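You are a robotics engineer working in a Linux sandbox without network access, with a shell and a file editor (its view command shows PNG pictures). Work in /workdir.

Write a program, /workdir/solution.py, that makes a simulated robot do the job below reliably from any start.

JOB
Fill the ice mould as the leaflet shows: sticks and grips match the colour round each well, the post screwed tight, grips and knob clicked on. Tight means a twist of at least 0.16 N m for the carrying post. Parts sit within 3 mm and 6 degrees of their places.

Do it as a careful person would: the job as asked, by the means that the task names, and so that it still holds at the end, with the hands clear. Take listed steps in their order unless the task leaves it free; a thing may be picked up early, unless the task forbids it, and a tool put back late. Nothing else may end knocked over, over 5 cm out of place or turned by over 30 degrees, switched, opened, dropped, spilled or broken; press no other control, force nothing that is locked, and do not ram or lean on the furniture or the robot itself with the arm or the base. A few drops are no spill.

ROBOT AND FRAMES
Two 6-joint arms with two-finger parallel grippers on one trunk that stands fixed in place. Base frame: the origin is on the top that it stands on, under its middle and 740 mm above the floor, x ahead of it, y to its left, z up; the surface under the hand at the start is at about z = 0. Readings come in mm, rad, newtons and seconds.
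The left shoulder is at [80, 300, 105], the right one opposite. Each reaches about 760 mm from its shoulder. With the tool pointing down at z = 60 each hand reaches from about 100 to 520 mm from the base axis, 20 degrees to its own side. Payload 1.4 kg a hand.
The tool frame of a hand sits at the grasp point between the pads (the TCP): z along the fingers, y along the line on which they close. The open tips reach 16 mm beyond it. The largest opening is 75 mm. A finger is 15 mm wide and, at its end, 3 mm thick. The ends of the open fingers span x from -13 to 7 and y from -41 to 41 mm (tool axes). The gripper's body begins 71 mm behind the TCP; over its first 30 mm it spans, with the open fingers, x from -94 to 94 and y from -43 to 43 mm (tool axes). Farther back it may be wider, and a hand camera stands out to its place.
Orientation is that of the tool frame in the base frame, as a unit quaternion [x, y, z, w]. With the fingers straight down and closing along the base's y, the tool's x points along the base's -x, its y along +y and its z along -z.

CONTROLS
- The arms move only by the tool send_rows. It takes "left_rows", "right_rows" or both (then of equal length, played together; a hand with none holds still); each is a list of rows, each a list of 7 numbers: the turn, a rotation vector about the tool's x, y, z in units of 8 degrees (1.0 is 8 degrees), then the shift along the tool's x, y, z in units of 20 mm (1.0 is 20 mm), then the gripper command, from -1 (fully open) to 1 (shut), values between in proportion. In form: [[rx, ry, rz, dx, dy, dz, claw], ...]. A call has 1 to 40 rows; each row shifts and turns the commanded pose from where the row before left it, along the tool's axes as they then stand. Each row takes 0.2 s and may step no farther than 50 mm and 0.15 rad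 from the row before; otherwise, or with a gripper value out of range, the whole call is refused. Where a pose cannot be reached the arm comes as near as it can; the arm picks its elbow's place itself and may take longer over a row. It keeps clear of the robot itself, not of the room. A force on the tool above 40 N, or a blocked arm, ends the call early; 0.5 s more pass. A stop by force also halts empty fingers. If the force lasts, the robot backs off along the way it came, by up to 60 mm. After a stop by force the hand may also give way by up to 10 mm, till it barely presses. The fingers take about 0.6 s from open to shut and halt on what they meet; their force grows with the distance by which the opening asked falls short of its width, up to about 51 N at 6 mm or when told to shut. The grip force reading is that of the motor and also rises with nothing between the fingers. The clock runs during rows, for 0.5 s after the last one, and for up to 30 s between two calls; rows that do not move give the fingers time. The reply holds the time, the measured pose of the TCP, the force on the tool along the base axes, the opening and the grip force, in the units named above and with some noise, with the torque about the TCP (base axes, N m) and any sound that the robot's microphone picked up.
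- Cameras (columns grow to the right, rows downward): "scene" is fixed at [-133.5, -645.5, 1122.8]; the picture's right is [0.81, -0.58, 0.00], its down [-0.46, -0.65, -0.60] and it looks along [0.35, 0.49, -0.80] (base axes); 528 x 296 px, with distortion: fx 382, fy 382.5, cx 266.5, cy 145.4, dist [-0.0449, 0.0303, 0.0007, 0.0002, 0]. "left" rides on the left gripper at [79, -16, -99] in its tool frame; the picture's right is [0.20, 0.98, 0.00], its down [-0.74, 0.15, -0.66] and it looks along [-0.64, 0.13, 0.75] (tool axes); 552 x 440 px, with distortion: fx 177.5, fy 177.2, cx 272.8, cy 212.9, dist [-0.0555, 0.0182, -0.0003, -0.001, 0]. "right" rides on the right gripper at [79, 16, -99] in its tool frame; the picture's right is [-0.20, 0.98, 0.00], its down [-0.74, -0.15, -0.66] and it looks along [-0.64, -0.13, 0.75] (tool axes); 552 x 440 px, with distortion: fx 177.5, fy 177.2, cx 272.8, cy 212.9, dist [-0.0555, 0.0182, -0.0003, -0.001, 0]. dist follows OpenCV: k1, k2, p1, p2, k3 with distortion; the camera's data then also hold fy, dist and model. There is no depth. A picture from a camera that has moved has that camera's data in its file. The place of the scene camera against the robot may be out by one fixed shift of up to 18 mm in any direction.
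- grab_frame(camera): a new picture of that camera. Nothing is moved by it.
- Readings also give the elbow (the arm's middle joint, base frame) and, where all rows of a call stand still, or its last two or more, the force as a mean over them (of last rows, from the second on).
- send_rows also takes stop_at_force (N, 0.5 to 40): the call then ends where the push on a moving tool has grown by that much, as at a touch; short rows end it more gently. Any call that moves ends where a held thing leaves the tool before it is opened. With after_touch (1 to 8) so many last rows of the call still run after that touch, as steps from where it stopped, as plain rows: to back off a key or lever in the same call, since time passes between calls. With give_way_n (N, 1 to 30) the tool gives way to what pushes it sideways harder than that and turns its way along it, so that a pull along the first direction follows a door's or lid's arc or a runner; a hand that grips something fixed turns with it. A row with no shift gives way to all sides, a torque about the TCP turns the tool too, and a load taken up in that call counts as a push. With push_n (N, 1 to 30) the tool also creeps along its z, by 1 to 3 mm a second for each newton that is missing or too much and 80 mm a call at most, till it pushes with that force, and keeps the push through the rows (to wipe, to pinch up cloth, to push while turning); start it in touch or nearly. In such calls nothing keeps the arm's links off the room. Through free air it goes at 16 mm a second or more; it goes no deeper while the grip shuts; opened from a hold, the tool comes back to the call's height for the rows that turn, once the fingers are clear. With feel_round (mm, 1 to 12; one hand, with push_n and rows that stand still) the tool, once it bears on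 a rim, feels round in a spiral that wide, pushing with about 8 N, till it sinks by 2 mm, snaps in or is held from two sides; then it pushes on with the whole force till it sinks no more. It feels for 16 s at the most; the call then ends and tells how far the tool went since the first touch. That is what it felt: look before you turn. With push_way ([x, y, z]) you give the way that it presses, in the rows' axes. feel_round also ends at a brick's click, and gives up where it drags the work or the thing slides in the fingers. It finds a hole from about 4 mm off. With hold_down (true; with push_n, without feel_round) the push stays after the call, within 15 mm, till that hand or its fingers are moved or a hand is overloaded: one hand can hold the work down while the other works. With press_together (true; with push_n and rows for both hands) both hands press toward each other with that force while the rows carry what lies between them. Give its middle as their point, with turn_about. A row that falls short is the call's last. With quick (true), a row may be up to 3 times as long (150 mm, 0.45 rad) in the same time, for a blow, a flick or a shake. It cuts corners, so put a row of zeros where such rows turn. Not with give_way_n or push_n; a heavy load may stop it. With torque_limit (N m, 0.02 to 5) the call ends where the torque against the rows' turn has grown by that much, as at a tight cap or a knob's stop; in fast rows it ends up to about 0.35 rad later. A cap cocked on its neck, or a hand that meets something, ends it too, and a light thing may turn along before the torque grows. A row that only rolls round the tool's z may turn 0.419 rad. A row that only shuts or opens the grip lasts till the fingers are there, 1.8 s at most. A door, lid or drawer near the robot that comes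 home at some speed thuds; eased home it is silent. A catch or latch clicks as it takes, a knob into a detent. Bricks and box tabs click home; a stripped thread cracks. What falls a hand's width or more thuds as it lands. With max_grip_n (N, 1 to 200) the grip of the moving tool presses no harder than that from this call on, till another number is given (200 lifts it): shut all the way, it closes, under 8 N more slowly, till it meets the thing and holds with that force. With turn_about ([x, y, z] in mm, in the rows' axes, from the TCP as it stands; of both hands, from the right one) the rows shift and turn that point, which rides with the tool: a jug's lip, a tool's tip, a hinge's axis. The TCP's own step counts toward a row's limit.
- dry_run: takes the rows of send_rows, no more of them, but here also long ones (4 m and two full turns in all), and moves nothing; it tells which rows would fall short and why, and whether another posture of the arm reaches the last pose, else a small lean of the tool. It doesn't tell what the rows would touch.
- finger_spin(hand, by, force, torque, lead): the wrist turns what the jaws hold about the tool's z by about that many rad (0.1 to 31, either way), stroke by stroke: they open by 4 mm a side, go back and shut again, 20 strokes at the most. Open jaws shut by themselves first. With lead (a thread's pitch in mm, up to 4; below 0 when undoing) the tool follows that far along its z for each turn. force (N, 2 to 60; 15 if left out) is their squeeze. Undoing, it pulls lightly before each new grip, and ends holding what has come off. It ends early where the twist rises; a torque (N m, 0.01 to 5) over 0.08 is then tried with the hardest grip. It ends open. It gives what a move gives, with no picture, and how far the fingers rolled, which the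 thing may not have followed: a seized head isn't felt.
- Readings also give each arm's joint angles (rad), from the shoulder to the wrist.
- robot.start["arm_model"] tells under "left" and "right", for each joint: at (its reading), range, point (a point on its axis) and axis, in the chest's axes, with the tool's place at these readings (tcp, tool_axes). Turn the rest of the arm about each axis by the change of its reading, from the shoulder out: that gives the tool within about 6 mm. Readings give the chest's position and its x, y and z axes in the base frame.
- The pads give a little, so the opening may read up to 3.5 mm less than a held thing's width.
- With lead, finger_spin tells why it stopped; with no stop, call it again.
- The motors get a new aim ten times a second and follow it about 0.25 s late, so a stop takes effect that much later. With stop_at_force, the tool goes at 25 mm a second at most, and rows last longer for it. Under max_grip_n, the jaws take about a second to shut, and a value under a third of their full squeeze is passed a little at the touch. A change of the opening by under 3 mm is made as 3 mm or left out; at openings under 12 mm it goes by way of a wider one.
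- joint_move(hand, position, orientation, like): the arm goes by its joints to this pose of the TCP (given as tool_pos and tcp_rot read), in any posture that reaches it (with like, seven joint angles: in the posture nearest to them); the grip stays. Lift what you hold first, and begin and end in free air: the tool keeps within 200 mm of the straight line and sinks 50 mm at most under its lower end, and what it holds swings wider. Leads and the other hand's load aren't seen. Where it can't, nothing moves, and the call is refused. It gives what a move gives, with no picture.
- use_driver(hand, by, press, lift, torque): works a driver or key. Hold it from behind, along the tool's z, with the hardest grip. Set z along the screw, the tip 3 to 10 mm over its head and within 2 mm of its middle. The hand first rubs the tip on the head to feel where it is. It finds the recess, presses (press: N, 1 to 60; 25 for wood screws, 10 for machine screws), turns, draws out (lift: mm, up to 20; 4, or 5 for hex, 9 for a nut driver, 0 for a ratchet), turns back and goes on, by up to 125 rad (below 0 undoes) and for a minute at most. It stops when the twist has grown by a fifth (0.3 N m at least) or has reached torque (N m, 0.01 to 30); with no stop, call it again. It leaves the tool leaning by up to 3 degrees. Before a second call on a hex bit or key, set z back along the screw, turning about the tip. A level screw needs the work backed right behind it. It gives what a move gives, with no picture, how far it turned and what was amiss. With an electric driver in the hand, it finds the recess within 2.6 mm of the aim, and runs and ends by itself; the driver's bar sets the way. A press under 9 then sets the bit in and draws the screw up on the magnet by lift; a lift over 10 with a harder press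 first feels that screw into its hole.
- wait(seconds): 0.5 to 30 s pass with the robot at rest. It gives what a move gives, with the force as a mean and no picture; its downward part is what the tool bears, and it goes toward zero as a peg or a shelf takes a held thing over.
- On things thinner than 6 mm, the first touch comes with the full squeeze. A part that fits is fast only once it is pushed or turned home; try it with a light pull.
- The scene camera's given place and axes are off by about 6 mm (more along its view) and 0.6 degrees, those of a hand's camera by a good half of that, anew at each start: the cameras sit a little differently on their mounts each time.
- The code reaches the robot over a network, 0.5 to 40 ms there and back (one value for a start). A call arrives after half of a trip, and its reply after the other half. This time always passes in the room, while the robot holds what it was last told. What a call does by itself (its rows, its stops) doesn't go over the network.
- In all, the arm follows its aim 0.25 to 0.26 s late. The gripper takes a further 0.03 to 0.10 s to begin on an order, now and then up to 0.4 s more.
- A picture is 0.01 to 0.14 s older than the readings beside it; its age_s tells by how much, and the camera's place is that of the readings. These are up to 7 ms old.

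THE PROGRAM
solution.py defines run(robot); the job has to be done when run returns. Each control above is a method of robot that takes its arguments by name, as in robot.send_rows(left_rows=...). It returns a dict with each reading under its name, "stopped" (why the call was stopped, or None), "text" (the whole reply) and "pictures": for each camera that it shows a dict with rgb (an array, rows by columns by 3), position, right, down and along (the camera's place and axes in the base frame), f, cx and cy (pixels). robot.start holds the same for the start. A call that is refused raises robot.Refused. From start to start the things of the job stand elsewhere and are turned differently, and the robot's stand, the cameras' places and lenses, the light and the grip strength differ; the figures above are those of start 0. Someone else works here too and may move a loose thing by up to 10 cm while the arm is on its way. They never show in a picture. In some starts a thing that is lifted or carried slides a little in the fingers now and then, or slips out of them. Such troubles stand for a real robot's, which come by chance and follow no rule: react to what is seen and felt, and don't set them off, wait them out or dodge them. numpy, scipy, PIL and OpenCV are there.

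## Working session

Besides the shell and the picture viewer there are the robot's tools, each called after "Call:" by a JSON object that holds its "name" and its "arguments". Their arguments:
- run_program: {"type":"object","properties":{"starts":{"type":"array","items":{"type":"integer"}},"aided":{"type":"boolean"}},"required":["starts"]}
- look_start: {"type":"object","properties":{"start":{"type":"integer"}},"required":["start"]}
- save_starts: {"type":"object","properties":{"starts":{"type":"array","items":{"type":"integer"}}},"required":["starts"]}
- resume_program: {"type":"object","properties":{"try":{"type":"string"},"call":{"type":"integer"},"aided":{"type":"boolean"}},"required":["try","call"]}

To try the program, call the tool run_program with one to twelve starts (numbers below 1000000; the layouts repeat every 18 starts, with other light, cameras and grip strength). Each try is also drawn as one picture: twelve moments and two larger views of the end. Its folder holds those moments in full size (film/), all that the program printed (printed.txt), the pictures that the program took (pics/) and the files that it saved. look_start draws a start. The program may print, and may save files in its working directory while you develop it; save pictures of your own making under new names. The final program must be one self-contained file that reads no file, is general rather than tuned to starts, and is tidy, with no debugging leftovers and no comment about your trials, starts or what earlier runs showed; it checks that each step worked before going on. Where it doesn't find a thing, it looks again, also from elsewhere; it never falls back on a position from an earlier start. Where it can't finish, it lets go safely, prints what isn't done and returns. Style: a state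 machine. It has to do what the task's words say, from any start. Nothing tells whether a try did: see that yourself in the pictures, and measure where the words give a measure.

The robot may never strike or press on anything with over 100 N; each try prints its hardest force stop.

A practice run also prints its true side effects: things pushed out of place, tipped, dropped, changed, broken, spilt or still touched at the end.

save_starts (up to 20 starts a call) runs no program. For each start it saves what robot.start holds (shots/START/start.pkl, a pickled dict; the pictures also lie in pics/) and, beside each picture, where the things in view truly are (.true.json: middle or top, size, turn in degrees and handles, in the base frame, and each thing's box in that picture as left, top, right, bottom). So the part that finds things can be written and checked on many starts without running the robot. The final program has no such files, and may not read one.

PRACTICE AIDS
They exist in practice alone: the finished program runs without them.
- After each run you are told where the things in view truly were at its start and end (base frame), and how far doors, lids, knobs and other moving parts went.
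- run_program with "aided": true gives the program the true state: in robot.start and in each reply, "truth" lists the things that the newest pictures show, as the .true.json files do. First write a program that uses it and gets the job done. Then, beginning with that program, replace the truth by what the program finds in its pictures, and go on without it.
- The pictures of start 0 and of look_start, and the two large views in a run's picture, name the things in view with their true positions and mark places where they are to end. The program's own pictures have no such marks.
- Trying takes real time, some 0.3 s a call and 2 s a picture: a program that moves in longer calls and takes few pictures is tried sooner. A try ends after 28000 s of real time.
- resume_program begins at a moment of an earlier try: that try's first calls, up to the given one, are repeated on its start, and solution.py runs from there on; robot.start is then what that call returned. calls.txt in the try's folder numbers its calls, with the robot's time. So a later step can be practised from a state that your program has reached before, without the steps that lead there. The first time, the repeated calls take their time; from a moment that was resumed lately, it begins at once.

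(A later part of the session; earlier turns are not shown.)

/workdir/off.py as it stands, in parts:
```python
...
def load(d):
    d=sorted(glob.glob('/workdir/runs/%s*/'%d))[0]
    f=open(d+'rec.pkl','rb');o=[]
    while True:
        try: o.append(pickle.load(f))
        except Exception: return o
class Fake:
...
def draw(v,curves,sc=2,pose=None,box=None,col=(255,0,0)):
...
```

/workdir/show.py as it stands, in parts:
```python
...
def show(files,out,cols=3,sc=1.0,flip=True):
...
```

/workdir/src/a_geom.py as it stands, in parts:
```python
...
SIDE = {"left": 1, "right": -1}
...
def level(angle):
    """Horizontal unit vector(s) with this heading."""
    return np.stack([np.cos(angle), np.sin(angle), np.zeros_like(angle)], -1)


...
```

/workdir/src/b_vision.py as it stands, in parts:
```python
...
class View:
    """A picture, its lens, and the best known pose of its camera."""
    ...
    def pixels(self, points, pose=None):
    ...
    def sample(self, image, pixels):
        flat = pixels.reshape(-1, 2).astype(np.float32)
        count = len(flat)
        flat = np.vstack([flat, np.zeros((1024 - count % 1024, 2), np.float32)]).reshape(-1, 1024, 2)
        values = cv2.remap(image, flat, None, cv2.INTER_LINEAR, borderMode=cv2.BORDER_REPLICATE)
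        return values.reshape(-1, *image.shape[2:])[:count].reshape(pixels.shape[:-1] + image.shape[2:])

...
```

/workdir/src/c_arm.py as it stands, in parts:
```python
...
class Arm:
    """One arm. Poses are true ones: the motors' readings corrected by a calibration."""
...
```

```bash
cd /workdir && cat src/a_geom.py src/b_vision.py
```

```text
"""Fills the ice mould in the leaflet's order: post, tubes, sticks, grips, knob."""
import cv2
import numpy as np
from scipy.optimize import least_squares
from scipy.spatial.transform import Rotation

# ---------------------------------------------------------------- geometry (mm, rad)

UP = np.array([0.0, 0.0, 1.0])
FINGERS_DOWN = np.diag([-1.0, 1.0, -1.0])
SIDE = {"left": 1, "right": -1}

UPPER_ARM, FOREARM, FOREARM_RISE, WRIST_DROP = 264.0, np.hypot(245, 60), np.arctan2(60, 245), 74.0
WRIST_TO_TCP = np.array([44.0, 0.0, 166.3])
JOINT_MIN = np.array([-2.583, -1.536, 0.33, -1.536, 0.035, -2.059])
JOINT_MAX = np.array([3.019, 2.059, 3.054, 1.536, 3.107, 2.059])


def rot_x(a):
    c, s = np.cos(a), np.sin(a)
    return np.array([[1, 0, 0], [0, c, -s], [0, s, c]])


def rot_y(a):
    c, s = np.cos(a), np.sin(a)
    return np.array([[c, 0, s], [0, 1, 0], [-s, 0, c]])


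def rot_z(a):
    c, s = np.cos(a), np.sin(a)
    return np.array([[c, -s, 0], [s, c, 0], [0, 0, 1]])


def rot(vector):
    return cv2.Rodrigues(np.asarray(vector, float))[0]


def rotvec(matrix):
    return Rotation.from_matrix(matrix).as_rotvec()


def norm(v):
    return np.linalg.norm(v, axis=-1)


def unit(v):
    return v / (norm(v)[..., None] + 1e-12)


def wrap(angle, period=2 * np.pi):
    return (angle + period / 2) % period - period / 2


def level(angle):
    """Horizontal unit vector(s) with this heading."""
    return np.stack([np.cos(angle), np.sin(angle), np.zeros_like(angle)], -1)


def attitude(heading, lean):
    """Tool orientation: jaws level, fingers leaning from straight down toward the heading."""
    return rot_z(heading) @ rot_y(-lean) @ FINGERS_DOWN


class Pose:
    def __init__(self, p, R):
        self.p, self.R = np.array(p, float), R

    def __matmul__(self, other):
        return Pose(self.p + self.R @ other.p, self.R @ other.R)

    def __call__(self, points):
        return np.asarray(points, float) @ self.R.T + self.p

    def inverse(self):
        return Pose(-self.R.T @ self.p, self.R.T)

    def shifted(self, by):
        return Pose(self.p + by, self.R)

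    def turned(self, vector, about):
        R = rot(vector)
        return Pose(about + R @ (self.p - about), R @ self.R)

    def toward(self, other, share):
        return Pose(self.p + share * (other.p - self.p), rot(share * rotvec(other.R @ self.R.T)) @ self.R)


def chain(side, q):
    """The tool's pose, and a point on and the direction of each joint's axis."""
    s = SIDE[side]
    base = np.array([60.0, 300.0 * s, 105.0])
    R0 = rot_z(-s * q[0])
    shoulder = base + 20 * R0[:, 0]
    R = R0 @ rot_y(q[1])
    elbow = shoulder + UPPER_ARM * R[:, 2]
    R = R @ rot_y(q[2] - np.pi / 2)
    pitch = elbow + R @ [245.0, 0.0, 60.0]
    R3 = R @ rot_y(q[3] - np.pi / 2)
    wrist = pitch - WRIST_DROP * R3[:, 2]
    R4 = R3 @ rot_x(s * (q[4] - np.pi / 2))
    R = R4 @ rot_z(s * q[5]) @ FINGERS_DOWN
    points = np.array([base, shoulder, elbow, pitch, wrist, wrist])
    axes = np.array([-s * UP, R0[:, 1], R0[:, 1], R0[:, 1], s * R3[:, 0], s * R4[:, 2]])
    return Pose(wrist + R @ WRIST_TO_TCP, R), points, axes


def forward(side, q):
    return chain(side, q)[0]


def jacobian(side, q, point):
    _, points, axes = chain(side, q)
    return np.vstack([np.cross(axes, point - points).T, axes.T])


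def inverse(side, pose):
    """Joint angles (elbow up) for a tool pose, or None beyond the arm's length."""
    s = SIDE[side]
    wrist = pose.p - pose.R @ WRIST_TO_TCP - [60.0, 300.0 * s, 105.0]
    swing = np.arctan2(wrist[1], wrist[0])
    M = rot_z(-swing) @ pose.R @ FINGERS_DOWN
    pitch = np.arctan2(M[0, 2], M[2, 2])
    x = np.hypot(wrist[0], wrist[1]) - 20 + WRIST_DROP * np.sin(pitch)
    z = wrist[2] + WRIST_DROP * np.cos(pitch)
    span = np.hypot(x, z)
    if not 30 < span < UPPER_ARM + FOREARM:
        return None
    upper = np.arctan2(z, x) + np.arccos((UPPER_ARM ** 2 + span ** 2 - FOREARM ** 2) / (2 * UPPER_ARM * span))
    fore = FOREARM_RISE - np.arctan2(z - UPPER_ARM * np.sin(upper), x - UPPER_ARM * np.cos(upper))
    return np.array([-s * swing, np.pi / 2 - upper, fore + upper, pitch - fore + np.pi / 2,
                     np.pi / 2 - s * np.arcsin(M[1, 2]), s * np.arctan2(M[1, 0], M[1, 1])])


def joint_room(q):
    return -1.0 if q is None else min((q - JOINT_MIN).min(), (JOINT_MAX - q).min())


class Trouble(Exception):
    """A step can't go on as planned."""


# ---------------------------------------------------------------- pictures

BLOCK_RADIUS, BLOCK_TOP, WELL_CIRCLE, RING_RADIUS, TRAY_TOP = 100.0, 30.0, 65.0, 25.6, 4.0


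class View:
    """A picture, its lens, and the best known pose of its camera."""

    def __init__(self, picture):
        self.rgb = picture["rgb"].astype(np.float32)
        self.focal = np.array([picture["f"], picture.get("fy", picture["f"])])
        self.centre = np.array([picture["cx"], picture["cy"]])
        self.dist = np.array(picture.get("dist", np.zeros(5)), float)
        u, _, v = np.linalg.svd(np.array([picture["right"], picture["down"], picture["along"]], float).T)
        self.pose = Pose(picture["position"], u @ v)
        self.free = np.ones(self.rgb.shape[:2], np.float32)
        self.free[:4] = self.free[-4:] = self.free[:, :4] = self.free[:, -4:] = 0

    def pixels(self, points, pose=None):
        pose = pose or self.pose
        local = (np.asarray(points, float) - pose.p) @ pose.R
        depth = np.maximum(local[..., 2], 1e-3)
        x, y = np.clip(local[..., 0] / depth, -9, 9), np.clip(local[..., 1] / depth, -9, 9)
        k1, k2, p1, p2, k3 = self.dist
        r2 = np.minimum(x * x + y * y, 5.0)
        gain = 1 + r2 * (k1 + r2 * (k2 + r2 * k3))
        return np.stack([x * gain + 2 * p1 * x * y + p2 * (r2 + 2 * x * x),
                         y * gain + p1 * (r2 + 2 * y * y) + 2 * p2 * x * y], -1) * self.focal + self.centre

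    def sample(self, image, pixels):
        flat = pixels.reshape(-1, 2).astype(np.float32)
        count = len(flat)
        flat = np.vstack([flat, np.zeros((1024 - count % 1024, 2), np.float32)]).reshape(-1, 1024, 2)
        values = cv2.remap(image, flat, None, cv2.INTER_LINEAR, borderMode=cv2.BORDER_REPLICATE)
        return values.reshape(-1, *image.shape[2:])[:count].reshape(pixels.shape[:-1] + image.shape[2:])

    def sees(self, pixels):
        return self.sample(self.free, pixels) > 0.99

    def across(self, points, tangents, outward, pose=None):
        """Pixels of points on a curve, and the curve's outward normals in the picture."""
        at = self.pixels(points, pose)
        along = self.pixels(points + 0.1 * tangents, pose) - at
        normals = unit(np.stack([along[..., 1], -along[..., 0]], -1))
        sign = ((self.pixels(points + 0.1 * outward, pose) - at) * normals).sum(-1)
        return at, normals * np.where(sign < 0, -1.0, 1.0)[..., None]

    def profiles(self, image, at, normals, reach):
        """Offsets along the normals, and the image's step (inside less outside) at each of them."""
        offsets = np.arange(-reach - 1, reach + 1.01, 0.25)
        values = self.sample(image, at[:, None] + offsets[:, None] * normals[:, None])
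        return offsets[4:-4], values[:, :-8] - values[:, 8:]

    def saturation(self):
        return 1 - (self.rgb.min(2) + 12) / (self.rgb.max(2) + 12)


def peaks(offsets, strength, preference=1.0):
    """Place (finer than a pixel) and height of the best peak in each row."""
    best = (strength * preference).argmax(1)
    rows = np.arange(len(best))
    for _ in range(4):
        near = np.clip(best[:, None] + [0, -1, 1], 0, len(offsets) - 1)
        best = near[rows, strength[rows[:, None], near].argmax(1)]
    height = strength[rows, best]
    window = np.pad(strength, ((0, 0), (5, 5)))[rows[:, None], best[:, None] + np.arange(11)]
    weight = np.maximum(window - 0.6 * height[:, None], 0)
    place = offsets[best] + 0.25 * (weight @ np.arange(-5, 6)) / (weight.sum(1) + 1e-9)
    return place, np.where((best > 0) & (best < len(offsets) - 1), height, 0.0)


def robust_step(slopes, errors, weights, prior_root, prior_errors, scale):
    """One outlier-proof least-squares step with a Gaussian prior; also gives the information matrix."""
    step = np.zeros(slopes.shape[1])
    for _ in range(6):
        w = weights / (1 + ((errors - slopes @ step) / scale) ** 2) ** 2
        information = slopes.T @ (slopes * w[:, None]) + prior_root.T @ prior_root
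        step = np.linalg.solve(information, slopes.T @ (w * errors) + prior_root.T @ prior_root @ prior_errors)
    return step, information


class Block:
    def __init__(self, x, y, turn):
        self.centre, self.turn = np.array([x, y, BLOCK_TOP]), turn

    def well(self, k):
        return self.centre + WELL_CIRCLE * level(self.turn + np.asarray(k) * np.pi / 3)

    def frame(self):
        return Pose(self.centre, rot_z(self.turn))


def search_block(view):
    """Best place in the picture for six coloured rings on a grey top, and how well they stand out."""
    cell, origin = 2.0, np.array([60.0, -420.0])
    x, y = np.meshgrid(origin[0] + cell * np.arange(280), origin[1] + cell * np.arange(420), indexing="ij")
    at = view.pixels(np.stack([x, y, np.full_like(x, BLOCK_TOP)], -1))
    seen = view.sees(at).astype(np.float32)
    saturation = view.sample(view.saturation(), at)
    coloured = np.clip((saturation - 0.2) / 0.15, 0, 1) * seen
    grey = (1 - coloured) * seen * (view.sample(view.rgb.max(2), at) > 70)
    radius = cell * np.hypot(*np.mgrid[-18:19, -18:19])

    def share(image, inner, outer):
        kernel = ((radius > inner) & (radius < outer)).astype(np.float32)
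        return cv2.filter2D(image.astype(np.float32), -1, kernel / kernel.sum())

    ring = np.sqrt(np.maximum(share(coloured, 18.5, 25) * share(grey, 27, 34), 0))
    ring = cv2.blur(cv2.dilate(ring, np.ones((3, 3))), (3, 3))
    padded, best = np.pad(ring, 40), (0.0, None)
    for turn in np.radians(np.arange(0, 60, 2.0)):
        shifts = np.round(Block(0, 0, turn).well(np.arange(6))[:, :2] / cell).astype(int) + 40
        score = sum(padded[i:i + 280, j:j + 420] for i, j in shifts) / 6
        if score.max() > best[0]:
            best = (score.max(), Block(*(origin + cell * np.array(np.unravel_index(score.argmax(), score.shape))), turn))
    return best


def fit_rings(view, block, solids=(), shift=6.0, tilt=0.02, reaches=(7, 4, 2.5, 2)):
    """The camera's pose against the block from the rings' outer edges; None if they don't fit."""
    outward = np.tile(level(np.arange(60) * np.pi / 30), (6, 1))
    points = np.repeat(block.well(np.arange(6)), 60, 0) + RING_RADIUS * outward
    tangents = np.cross(UP, outward)
    chroma = view.rgb.max(2) - view.rgb.min(2)
    prior = np.diag([1 / shift, 1 / shift, 1 / shift, 1 / tilt, 1 / tilt, 1 / max(tilt, shift / 150), 1 / 0.15])
    total, pose = np.zeros(7), view.pose
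    for reach in reaches:
        at, normals = view.across(points, tangents, outward, pose)
        open_ = view.sees(at - 2 * normals) & view.sees(at + 2 * normals) & ~hidden(pose.p, points, solids, 2.0)
        if open_.sum() < 30:
            return None
        at, normals, used = at[open_], normals[open_], points[open_]
        errors, height = peaks(*view.profiles(chroma, at, normals, reach))
        errors -= total[6]
        found = height > 10
        moves = [pose.shifted(0.01 * e) for e in np.eye(3)] + [pose.turned(1e-4 * e, block.centre) for e in np.eye(3)]
        slopes = np.stack([((view.pixels(used, moved) - at) * normals).sum(1) / size
                           for moved, size in zip(moves, [0.01] * 3 + [1e-4] * 3)] + [np.ones(len(at))], 1)
        step, information = robust_step(slopes, errors, found / 0.3 ** 2, prior, -total, max(reach / 2.5, 0.7))
        total += step
        pose = view.pose.turned(total[3:6], block.centre).shifted(total[:3])
    agree = found & (abs(errors - slopes @ step) < 0.6)
    if agree.sum() < 30 or agree.mean() < 0.55:
        return None
    return pose, np.linalg.inv(information)[:6, :6], agree.mean()


def hidden(eye, points, solids, margin=0.0):
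    """Which points lie behind one of the solids."""
    covered = np.zeros(len(points), bool)
    for solid in solids:
        covered |= solid.blocks(eye, points, margin)
    return covered
```

```bash
cd /workdir && cat src/c_arm.py src/z_dev.py off.py show.py
```

```text
# ---------------------------------------------------------------- arms

FULL_GAP = 75.0
FRICTION = np.array([0.007, 0.027, 0.022, 0.025, 0.020, 0.015])


class Arm:
    """One arm. Poses are true ones: the motors' readings corrected by a calibration."""

    def __init__(self, robot, side):
        self.robot, self.side = robot, side
        self.offsets, self.mount_error = np.zeros(6), np.zeros(6)
        self.lag = {1: FRICTION.copy(), -1: FRICTION.copy()}
        self.opening = FULL_GAP
        self.read(robot.start)
        self.command = forward(side, self.q)
        self.nominal_mount = self.command.inverse() @ View(robot.start["pictures"][side]).pose

    def read(self, reply):
        side = self.side
        q = np.delete(np.array(reply[side + "_joint angles"], float), 2)
        tool = forward(side, q).p
        slopes = jacobian(side, q, tool)[:3]
        self.q = q + slopes.T @ np.linalg.solve(slopes @ slopes.T + 200 ** 2 * np.eye(3), reply[side + "_tool_pos"] - tool)
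        self.gap = reply[side + "_finger_gap"]
        self.force = np.array(reply[side + "_contact_force"], float)
        self.reply = reply

    def pose(self, q=None):
        return forward(self.side, (self.q if q is None else q) + self.offsets)

    def joints(self, pose):
        q = inverse(self.side, pose)
        return None if q is None else q - self.offsets

    def mount(self):
        return Pose(self.nominal_mount.p + self.mount_error[:3], rot(self.mount_error[3:]) @ self.nominal_mount.R)

    def look(self):
        view = View(self.robot.grab_frame(camera=self.side)["pictures"][self.side])
        q = inverse(self.side, view.pose @ self.nominal_mount.inverse())
        self.q = view.q = self.q if q is None else q
        view.pose = self.pose() @ self.mount()
        view.gap = self.gap
        return view

    def send(self, commands, **options):
        """Plays joint commands, one a row."""
        rows, pose, q = [], self.command, inverse(self.side, self.command)
        claw = float(1 - 2 * self.opening / FULL_GAP)
        for goal in commands:
            goal = np.clip(goal, JOINT_MIN - [0, 0, 0.06, 0, 0, 0], JOINT_MAX - 0.003)
            whole = pose.inverse() @ forward(self.side, goal)
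            pieces = int(max(norm(whole.p) / 46, norm(rotvec(whole.R)) / 0.14)) + 1
            for piece in range(1, pieces + 1):
                after = forward(self.side, q + (goal - q) * piece / pieces)
                step = pose.inverse() @ after
                rows.append([*(np.degrees(rotvec(step.R)) / 8).tolist(), *(step.p / 20).tolist(), claw])
                pose = after
            q = goal
        for first in range(0, len(rows), 40):
            self.read(self.robot.send_rows(**{self.side + "_rows": rows[first:first + 40]}, **options))
        self.command = pose

    def leads(self, path):
        """How far each command has to lead its joint along a path, to get over the friction."""
        path = np.vstack([self.q, path])
        ways = np.zeros((len(path) - 1, 6), int)
        for j in range(6):
            at, way = path[0, j], 0
            for k in range(1, len(path)):
                ahead = path[k:, j] - at
                far = np.flatnonzero(abs(ahead) > 0.002)
                if len(far) and ahead[0] * ahead[far[0]] >= 0:
                    way = int(np.sign(ahead[far[0]]))
                if way * ahead[0] > 0:
                    at = path[k, j]
                ways[k - 1, j] = way
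        centre = (self.lag[1] - self.lag[-1]) / 2
        return np.where(ways > 0, self.lag[1], np.where(ways < 0, -self.lag[-1], centre)), ways

    def follow(self, path, learn=True, **options):
        """Moves through joint positions, one a row, and rests there."""
        path, start = np.array(path), self.q
        leads, ways = self.leads(path)
        commands = path + leads
        self.send([*commands, commands[-1]], **options)
        if learn:
            trail = np.vstack([start, path])
            for j, way in enumerate(ways[-1]):
                turned = np.flatnonzero(ways[:, j] != way)
                run = abs(trail[-1, j] - trail[turned[-1] + 1 if len(turned) else 0, j])
                if way and run > 0.012:
                    lag = self.lag[way][j] + 0.5 * way * (path[-1, j] - self.q[j])
                    self.lag[way][j] = np.clip(lag, FRICTION[j] - 0.02, FRICTION[j] + 0.02)

    def trace(self, poses, speed=32.0, finish=3.0):
        """Joint positions along straight lines through the poses, easing off at both ends."""
        poses = [self.pose(), *poses]
        lengths = [max(norm(b.p - a.p), 280 * norm(rotvec(b.R @ a.R.T)), 1e-3) for a, b in zip(poses, poses[1:])]
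        marks = np.r_[0, np.cumsum(lengths)]
        left, size, stops = marks[-1], finish, []
        while left > 0.3 * size or not stops:
            stops.append(left)
            left -= size
            size = min(speed, size * 1.6, max(0.6 * left, min(speed, 12.0)))
        path = []
        for stop in stops[::-1]:
            k = min(np.searchsorted(marks, stop) - 1, len(lengths) - 1)
            q = self.joints(poses[k].toward(poses[k + 1], (stop - marks[k]) / lengths[k]))
            if joint_room(q) < -0.01:
                raise Trouble("a pose is out of the %s arm's reach" % self.side)
            path.append(q)
        return path

    def move(self, *poses, speed=32.0, **options):
        self.follow(self.trace(poses, speed), **options)

    def jaws(self, opening, **options):
        self.opening = opening
        self.send([inverse(self.side, self.command)], **options)


# ---- dev only
import pickle as _pickle, time as _time
np.set_printoptions(precision=2,suppress=True,linewidth=200)
class _Rec:
    def __init__(s,robot):
        s._r=robot;s.start=robot.start;s.Refused=robot.Refused;s.f=open('rec.pkl','wb');s.n=0;_pickle.dump(('start',{},robot.start),s.f);s.truth=robot.start.get('truth')
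    def note(s,tag,**kw): _pickle.dump(('note',tag,kw),s.f);s.f.flush()
    def __getattr__(s,name):
        fn=getattr(s._r,name)
        def call(**kw):
            r=fn(**kw);s.n+=1;_pickle.dump((name,kw,r),s.f);s.f.flush()
            if r.get('truth'): s.truth=r['truth']
            ex=[l for l in r.get('text','').split('\n') if l and not l.startswith(('left_','right_','chest','time','taken')) and 'joints allow' not in l]
            if ex or r.get('stopped'): print('   #%d %s:'%(s.n,name),r.get('stopped'),ex)
            return r
        return call
_run=run
def run(robot):
    import sys,traceback
    t=_time.time();rec=_Rec(robot);out=sys.stdout;sys.stdout=open('log.txt','w',buffering=1)
    try: _run(rec)
    except Exception: traceback.print_exc(file=sys.stdout)
    finally:
        sys.stdout=out;print(open('log.txt').read()[-300:])
        print('real %.0f s, cpu %.0f s, %d calls'%(_time.time()-t,_time.process_time(),rec.n))
from lib import *
import pickle,glob,sys,time
from show import show
np.set_printoptions(precision=2,suppress=True,linewidth=200)
def load(d):
    d=sorted(glob.glob('/workdir/runs/%s*/'%d))[0]
    f=open(d+'rec.pkl','rb');o=[]
    while True:
        try: o.append(pickle.load(f))
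        except Exception: return o
class Fake:
    def __init__(s,start): s.start=start
    def grab_frame(s,camera): return s.pic
def draw(v,curves,sc=2,pose=None,box=None,col=(255,0,0)):
    im=cv2.resize(v.rgb.astype(np.uint8),None,fx=sc,fy=sc,interpolation=cv2.INTER_CUBIC)
    for k,X in enumerate(curves):
        if len(X)==0: continue
        uv=v.pixels(X,pose) if X.shape[-1]==3 else X
        for u in uv:
            if abs(u).max()<2000: cv2.circle(im,tuple(np.round(((u+.5)*sc-.5)*8).astype(int)),7,[(255,0,0),(0,255,255),(255,255,0),(0,0,255)][k%4] if col is None else col,-1,cv2.LINE_AA,3)
    if box is not None:
        x,y,w,h=[int(b*sc) for b in box];im=np.pad(im,((h,h),(w,w),(0,0)))[y+h-h//2:y+2*h-h//2,x+w-w//2:x+2*w-w//2]
    return im[::-1,::-1].copy()
def rings(b): return np.repeat(b.well(np.arange(6)),40,0)+RING_RADIUS*np.tile(level(np.arange(40)*np.pi/20),(6,1))
import sys,numpy as np,cv2
from PIL import Image
def show(files,out,cols=3,sc=1.0,flip=True):
    ims=[]
    for f in files:
        im=np.array(Image.open(f).convert('RGB')) if isinstance(f,str) else f
        if flip and im.shape[0]>300: im=im[::-1,::-1]
        im=cv2.resize(np.ascontiguousarray(im),None,fx=sc,fy=sc,interpolation=cv2.INTER_CUBIC)
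        if isinstance(f,str): cv2.putText(im,f.split('/')[-1][:-4],(5,20),0,0.6,(255,0,0),2)
        ims.append(im)
    H=max(i.shape[0] for i in ims);W=max(i.shape[1] for i in ims)
    M=np.zeros((H*((len(ims)+cols-1)//cols),W*cols,3),np.uint8)
    for k,im in enumerate(ims): M[k//cols*H:k//cols*H+im.shape[0],k%cols*W:k%cols*W+im.shape[1]]=im
    Image.fromarray(M).save(out)
if __name__=='__main__': show(sys.argv[3:],'view/a.png',int(sys.argv[1]),float(sys.argv[2]))
def crop(f,x0,y0,w,h,sc):
    im=(np.array(Image.open(f).convert('RGB')) if isinstance(f,str) else f)[::-1,::-1][y0:y0+h,x0:x0+w]
    return cv2.resize(np.ascontiguousarray(im),None,fx=sc,fy=sc,interpolation=cv2.INTER_CUBIC)
```

```bash
cd /workdir && cat c7.py c8.py e4.py; ls runs; nproc; cat shots/0/pics/*scene.true.json 2>/dev/null | head -c 3000; ls shots/0 shots/0/*
```

```text
from off import *
out={}
for run in ('007_start4','007_start9'):
    R=load(run);F=Fake(R[0][2]);A={h:Arm(F,h) for h in SIDE}
    t=[t for t in R[0][2]['truth'] if 'block' in t['name']][0];true=Block(*t['centre'][:2],np.radians(t['yaw']+120))
    for i,(name,kw,r) in enumerate(R):
        if name=='note':
            h=r['h'];a=A[h];F.pic=R[i-1][2];v=a.look();t0=time.time()
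            sc,b=search_block(v);t1=time.time()
            f=fit_rings(v,b,shift=15,tilt=.06,reaches=(10,7,4,2.5,2,2));t2=time.time()
            if f is None: print(run,i,h,'fail',sc,b.centre-true.centre);continue
            b.turn=true.turn+wrap(b.turn-true.turn,np.pi/3)
            c=true.frame()@b.frame().inverse()@f[0]
            if i%9==0: print(run,i,h,'%.2f'%sc,b.centre-true.centre,c.p-v.pose.p,np.degrees(rotvec(c.R@v.pose.R.T)),np.sqrt(np.diag(f[1]))*[1,1,1,57,57,57],'%.2f'%f[2],'%.2f %.2f'%(t1-t0,t2-t1))
            out.setdefault((run,h),[]).append(dict(q=v.q,qc=r['qc'],cam=c,mount=a.nominal_mount,b=true.centre,cov=f[1],path=np.array(r['path'])))
pickle.dump(out,open('poses7.pkl','wb'))
from off import *
D=pickle.load(open('poses7.pkl','rb'))
def grav(h,q):
    T,P,ax=chain(h,q)
    ms=[(1.4,(P[1]+P[2])/2,1),(1.0,(P[2]+P[3])/2,2),(.45,P[3],3),(.4,P[4],4),(.7,T([-40,0,-95]),5)]
    return np.array([sum(np.cross(c-P[j],[0,0,-9.81*m/1000])@ax[j] for m,c,l in ms if l>=j) for j in range(6)])
for key,V in D.items():
    h=key[1]
    for v in V: v['g']=grav(h,v['q']);v['s']=np.clip((v['qc']-v['q'])/FRICTION,-1,1)
    qm=np.mean([v['q'] for v in V],0)
    def res(x):
        o=[]
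        for v in V:
            T=forward(h,v['q']+(x[:6]+x[16:22]*v['g']+x[22:28]*v['s']+x[28:34]*(v['q']-qm)+x[37:43]*(v['q']-qm)**2)/1000)@Pose(v['mount'].p+x[6:9],rot(x[9:12]/1000)@v['mount'].R)
            T=T.turned(np.r_[x[34:36],0]/1000,np.array([60,300*SIDE[h],0])).turned(UP*x[15]/1000,v['b']).shifted(x[12:15])
            E=T@v['cam'].inverse();o+=list(E(v['b'])-v['b'])+list(rotvec(E.R)*150)
        return np.array(o)
    base=[50]*6+[4]*3+[6]*3+[3,3,.5,30]
    for name,sg in (('dir',[10]*12+[1e-3]*15),('base',[10]*12+[1e-3]*6+[20]*3+[1e-3]*6),('gain',[10]*12+[30]*6+[1e-3]*9),('gain2',[10]*12+[30]*6+[1e-3]*3+[30]*6)):
        r=least_squares(lambda x:np.r_[res(x)/.3,x/np.array(base+sg)],np.zeros(43));print(key,name,res(r.x).reshape(-1,6).std(0))
    x=r.x;print('  off',x[:6],'mount',x[6:12],'b',x[12:16],'\n  sag',x[16:22],'dir',x[22:28],'gain',x[28:34],x[37:])
def run(robot):
    rad=np.radians
    A={h:Arm(robot,h) for h in SIDE}
    for h,a in A.items(): a.move(Pose([360,300*SIDE[h],190],attitude(0,rad(25))))
    rng=np.random.default_rng(1)
    for h,a in A.items():
        s=SIDE[h]
        b=np.array([t['centre'] for t in robot.truth if 'block' in t['name']][0]);b[2]=0
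        n=0
        while n<22:
            p=b+rng.uniform([-110,-110,75],[60,110,190])
            base=np.arctan2(p[1]-300*s,p[0]-60)
            T=Pose(p,attitude(base+rad(rng.uniform(-45,45)),rad(rng.uniform(5,35))))
            q=a.joints(T);c=T@a.mount();v=unit(b-c.p)@c.R
            if joint_room(q)<0.08 or c.p[2]<135 or chain(h,q)[1][4][0]>b[0]+120 or v[2]<.8 or v[1]>-.15 or abs(p[1]-b[1])>100: continue
            up=T.shifted([0,0,25])
            try: path=a.trace([up,T] if n%2 else [T])
            except Trouble: continue
            n+=1
            a.follow(path);e=a.pose()
            print(h,T.p,e.p-T.p,(a.q-path[-1])*1000,len(path))
            v=a.look();robot.note('view',h=h,q=a.q,qc=inverse(h,a.command),path=path)
            b=np.array([t['centre'] for t in robot.truth if 'block' in t['name']][0]);b[2]=0
        print(a.lag[1]*1000,a.lag[-1]*1000)
        a.move(Pose(a.pose().p+[0,0,30],attitude(-s*.5,rad(35))),Pose([360,300*s,190],attitude(0,rad(25))))
002_start1
003_start3
004_start3
005_start3
006_start3
007_start4
007_start9
2
{"time_s": 0.0, "things": [{"name": "freezer block", "centre": [353.0, -12.0, 22.0], "size": [200.0, 200.0, 44.0], "yaw": -84.0, "tilt": 0, "foot_top_z": [0.0, 44.0], "box": [246, 129, 299, 178]}, {"name": "mould tube", "centre": [262.0, 335.0, 29.0], "size": [34.0, 34.0, 50.0], "yaw": -90.0, "tilt": 0, "foot_top_z": [4.0, 54.0], "box": [198, 96, 208, 111]}, {"name": "cucumber stick", "centre": [397.0, 185.0, 34.0], "size": [23.0, 23.0, 60.0], "yaw": -90.0, "tilt": 0, "foot_top_z": [4.0, 64.0], "box": [250, 103, 256, 117]}, {"name": "mould tube", "centre": [262.0, 260.0, 29.0], "size": [34.0, 34.0, 50.0], "yaw": -90.0, "tilt": 0, "foot_top_z": [4.0, 54.0], "box": [208, 108, 218, 123]}, {"name": "carrot stick", "centre": [397.0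, 335.0, 34.0], "size": [23.0, 23.0, 60.0], "yaw": -90.0, "tilt": 0, "foot_top_z": [4.0, 64.0], "box": [229, 81, 236, 94]}, {"name": "mould tube", "centre": [262.0, 185.0, 29.0], "size": [34.0, 34.0, 50.0], "yaw": -90.0, "tilt": 0, "foot_top_z": [4.0, 54.0], "box": [218, 119, 229, 135]}, {"name": "beetroot stick", "centre": [457.0, 260.0, 34.0], "size": [23.0, 23.0, 60.0], "yaw": -90.0, "tilt": 0, "foot_top_z": [4.0, 64.0], "box": [251, 86, 258, 99]}, {"name": "mould tube", "centre": [322.0, 335.0, 29.0], "size": [34.0, 34.0, 50.0], "yaw": -90.0, "tilt": 0, "foot_top_z": [4.0, 54.0], "box": [211, 89, 221, 104]}, {"name": "cucumber stick", "centre": [457.0, 335.0, 34.0], "size": [23.0, 23.0, 60.0], "yaw": -90.0, "tilt": 0, "foot_top_z": [4.0, 64.0]}, {"name": "mould tube", "centre": [322.0, 260.0, 29.0], "size": [34.0, 34.0, 50.0], "yaw": -90.0, "tilt": 0, "foot_top_z": [4.0, 54.0], "box": [221, 101, 231, 115]}, {"name": "carrot stick", "centre": [457.0, 185.0, 34.0], "size": [23.0, 23.0, 60.0], "yaw": -90.0, "tilt": 0, "foot_top_z": [4.0, 64.0], "box": [263, 97, 269, 110]}, {"name": "mould tube", "centre": [322.0, 185.0, 29.0], "size": [34.0, 34.0, 50.0], "yaw": -90.0, "tilt": 0, "foot_top_z": [4.0, 54.0], "box": [232, 113, 241, 128]}, {"name": "beetroot stick", "centre": [397.0, 260.0, 34.0], "size": [23.0, 23.0, 60.0], "yaw": -90.0, "tilt": 0, "foot_top_z": [4.0, 64.0], "box": [239, 92, 246, 105]}, {"name": "carrying post", "centre": [444.0, -209.0, 61.0], "size": [28.0, 28.0, 114.0], "yaw": -90.0, "tilt": 0, "foot_top_z": [4.0, 118.0], "box": [328, 167, 333, 181]}, {"name": "carrying knob", "centre": [443.0, -304.0, 20.0], "size": [42.0, 42.0, 31.0], "yaw": -90.0, "tilt": 0, "foot_top_z": [4.0, 35.0], "box": [343, 190, 357, 204]}, {"name": "green grip", "centre": [323.0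, -258.0, 29.0], "size": [42.0, 42.0, 49.0], "yaw": -90.0, "tilt": 0, "foot_top_z": [4.0, 53.0], "box": [306, 199, 319, 215]}]}shots/0/start.pkl

shots/0:
pics
start.pkl

shots/0/pics:
000_left.json
000_left.png
000_left.true.json
000_right.json
000_right.png
000_right.true.json
000_scene.json
000_scene.png
000_scene.true.json
```

View /workdir/start0/pics/000_scene.png

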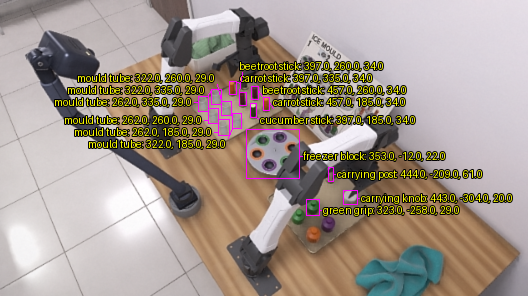

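```bash
cd /workdir && python3 show.py 3 1.0 shots/0/pics/000_left.png shots/0/pics/000_right.png shots/4/pics/000_left.png shots/4/pics/000_right.png $(ls runs/007_start4/pics/*left.png | sed -n '5p') $(ls runs/007_start9/pics/*right.png | sed -n '7p')
```

```text
(no output)
```

View /workdir/view/a.png

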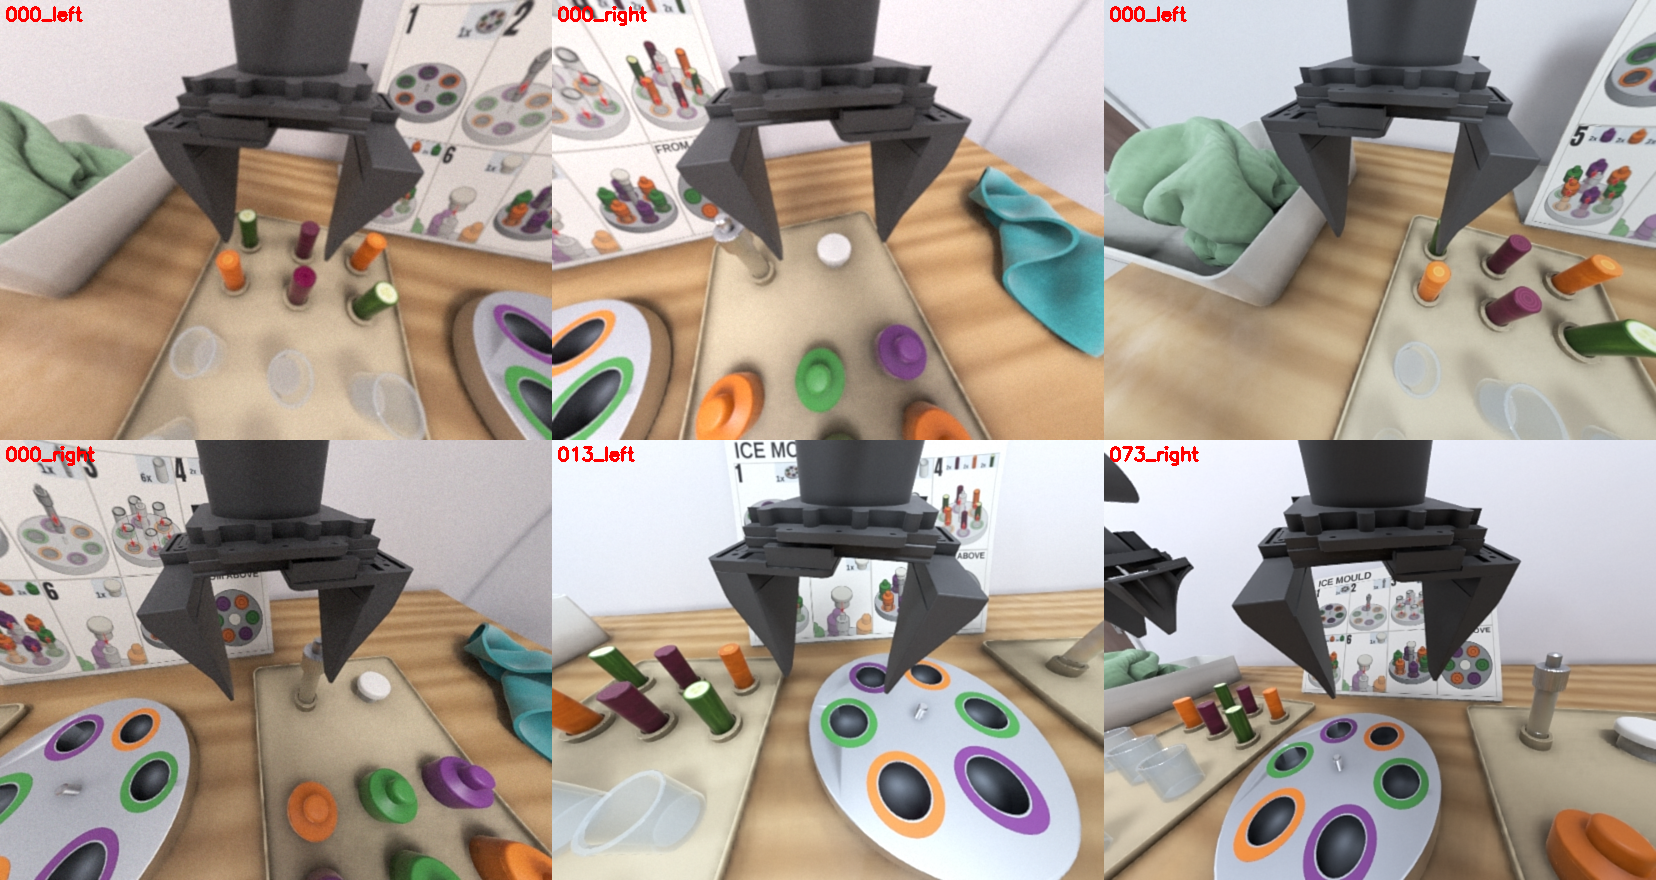

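```bash
cd /workdir && cat > d1.py <<'E'
from off import *
for run in ('007_start4','007_start9','006_start3'):
  try: R=load(run)
  except Exception as e: print(run,e);continue
  n=0
  for i,(name,kw,r) in enumerate(R):
    if name=='grab_frame' and kw['camera']!='scene':
        n+=1
        if n%5: continue
        v=View(r['pictures'][kw['camera']])
        body=v.rgb[385:435,235:285].reshape(-1,3).mean(0)
        t=[t for t in R[0][2]['truth'] if 'block' in t['name']][0]
        c=np.array([*t['centre'][:2],30.]);P=c+30*level(np.arange(12)*.52)
        top=np.median(v.sample(v.rgb,v.pixels(P)),0)
        print(run,kw['camera'],body,body/body[1],top,top/top[1])
for s in range(18):
    S=pickle.load(open('shots/%d/start.pkl'%s,'rb'))
    o=[]
    for h in SIDE:
        v=View(S['pictures'][h]);body=v.rgb[385:435,235:285].reshape(-1,3).mean(0);o+=[body[1],*(body/body[1])[[0,2]]]
    print(s,np.array(o))
E
python3 d1.py
```

```text
007_start4 left [42.27 43.51 46.08] [0.97 1.   1.06] [145.7  152.44 148.13] [0.96 1.   0.97]
007_start4 left [49.44 49.41 50.73] [1.   1.   1.03] [166.56 166.44 180.17] [1.   1.   1.08]
007_start4 left [45.96 45.44 46.19] [1.01 1.   1.02] [159.27 168.56 180.04] [0.94 1.   1.07]
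007_start4 left [43.67 43.58 44.63] [1.   1.   1.02] [135.44 142.03 149.88] [0.95 1.   1.06]
007_start4 right [58.5  55.03 55.32] [1.06 1.   1.01] [183.71 181.42 189.13] [1.01 1.   1.04]
007_start4 right [60.07 57.27 58.11] [1.05 1.   1.01] [189.26 187.3  197.25] [1.01 1.   1.05]
007_start4 right [48.28 45.64 45.79] [1.06 1.   1.  ] [162.27 159.43 165.59] [1.02 1.   1.04]
007_start4 right [55.62 51.78 51.61] [1.07 1.   1.  ] [179.84 175.56 180.74] [1.02 1.   1.03]
007_start9 left [45.21 48.07 47.77] [0.94 1.   0.99] [158.06 176.97 190.33] [0.89 1.   1.08]
007_start9 left [62.92 68.23 70.55] [0.92 1.   1.03] [184.78 206.14 217.84] [0.9  1.   1.06]
007_start9 left [45.64 47.58 46.64] [0.96 1.   0.98] [148.95 166.   175.1 ] [0.9  1.   1.05]
007_start9 left [53.35 58.03 59.47] [0.92 1.   1.02] [160.79 179.42 191.88] [0.9  1.   1.07]
007_start9 right [43.05 41.21 41.69] [1.04 1.   1.01] [127.29 129.55 140.95] [0.98 1.   1.09]
007_start9 right [41.22 40.27 41.46] [1.02 1.   1.03] [128.61 137.28 143.43] [0.94 1.   1.04]
007_start9 right [53.58 53.09 55.82] [1.01 1.   1.05] [165.07 169.84 182.95] [0.97 1.   1.08]
007_start9 right [48.   47.59 49.75] [1.01 1.   1.05] [149.55 155.82 169.8 ] [0.96 1.   1.09]
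006_start3 [Errno 2] No such file or directory: '/workdir/runs/006_start3/rec.pkl'
0 [62.25  1.06  1.02 63.5   1.04  1.04]
1 [58.98  1.02  1.04 78.65  1.05  1.05]
2 [79.42  1.04  1.01 71.42  1.06  1.02]
3 [50.01  1.06  1.   65.43  1.1   0.98]
4 [66.43  0.96  1.07 51.27  1.05  1.02]
5 [57.96  1.02  1.02 58.44  1.02  1.06]
6 [62.99  1.06  0.98 62.69  1.03  1.01]
7 [70.07  1.07  1.01 55.21  1.04  1.05]
8 [59.45  1.02  1.06 73.49  1.05  1.03]
9 [79.57  0.91  1.05 61.5   0.99  1.07]
10 [82.87  1.01  1.07 61.1   1.08  1.05]
11 [62.51  1.01  1.07 55.75  1.03  1.09]
12 [69.31  1.04  1.05 48.11  1.05  1.05]
13 [54.    1.05  1.   57.83  0.98  1.04]
14 [63.59  1.04  1.06 68.82  1.03  1.06]
15 [77.57  1.05  1.01 55.05  1.07  1.03]
16 [58.02  1.05  1.01 71.99  1.02  1.03]
17 [60.39  1.05  1.   50.7   1.03  1.02]
```

```bash
cd /workdir && cat > d2.py <<'E'
from off import *
ims=[]
for s,h in ((0,'left'),(4,'left'),(9,'right'),(7,'right')):
    S=pickle.load(open('shots/%d/start.pkl'%s,'rb'))
    a=Arm(Fake(S),h);v=View(S['pictures'][h]);v.pose=a.nominal_mount
    v.rgb=255*(v.rgb/255)**.6
    C=[]
    for sg in (1,-1):
        z=np.linspace(-50,16,23);t=np.interp(z,[-50,-25,-7,16],[22,12,6,3])
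        C.append(np.c_[7+0*z,sg*(37.5+t),z]);C.append(np.c_[7+0*z,sg*37.5+0*z,z])
        C.append(np.c_[-5-(16-z)*65/61,sg*37.5+0*z,z])
    ims.append(draw(v,C,4,col=None,box=(275,250,220,150)))
    print(a.nominal_mount.p,a.gap)
show(ims,'view/a.png',2,1,flip=False)
E
python3 d2.py
```

```text
[ 79.09 -16.3  -99.06] 75.0
[ 78.7  -16.49 -99.04] 74.9
[ 78.53  16.96 -99.18] 75.0
[ 78.64  15.5  -99.31] 74.9
```

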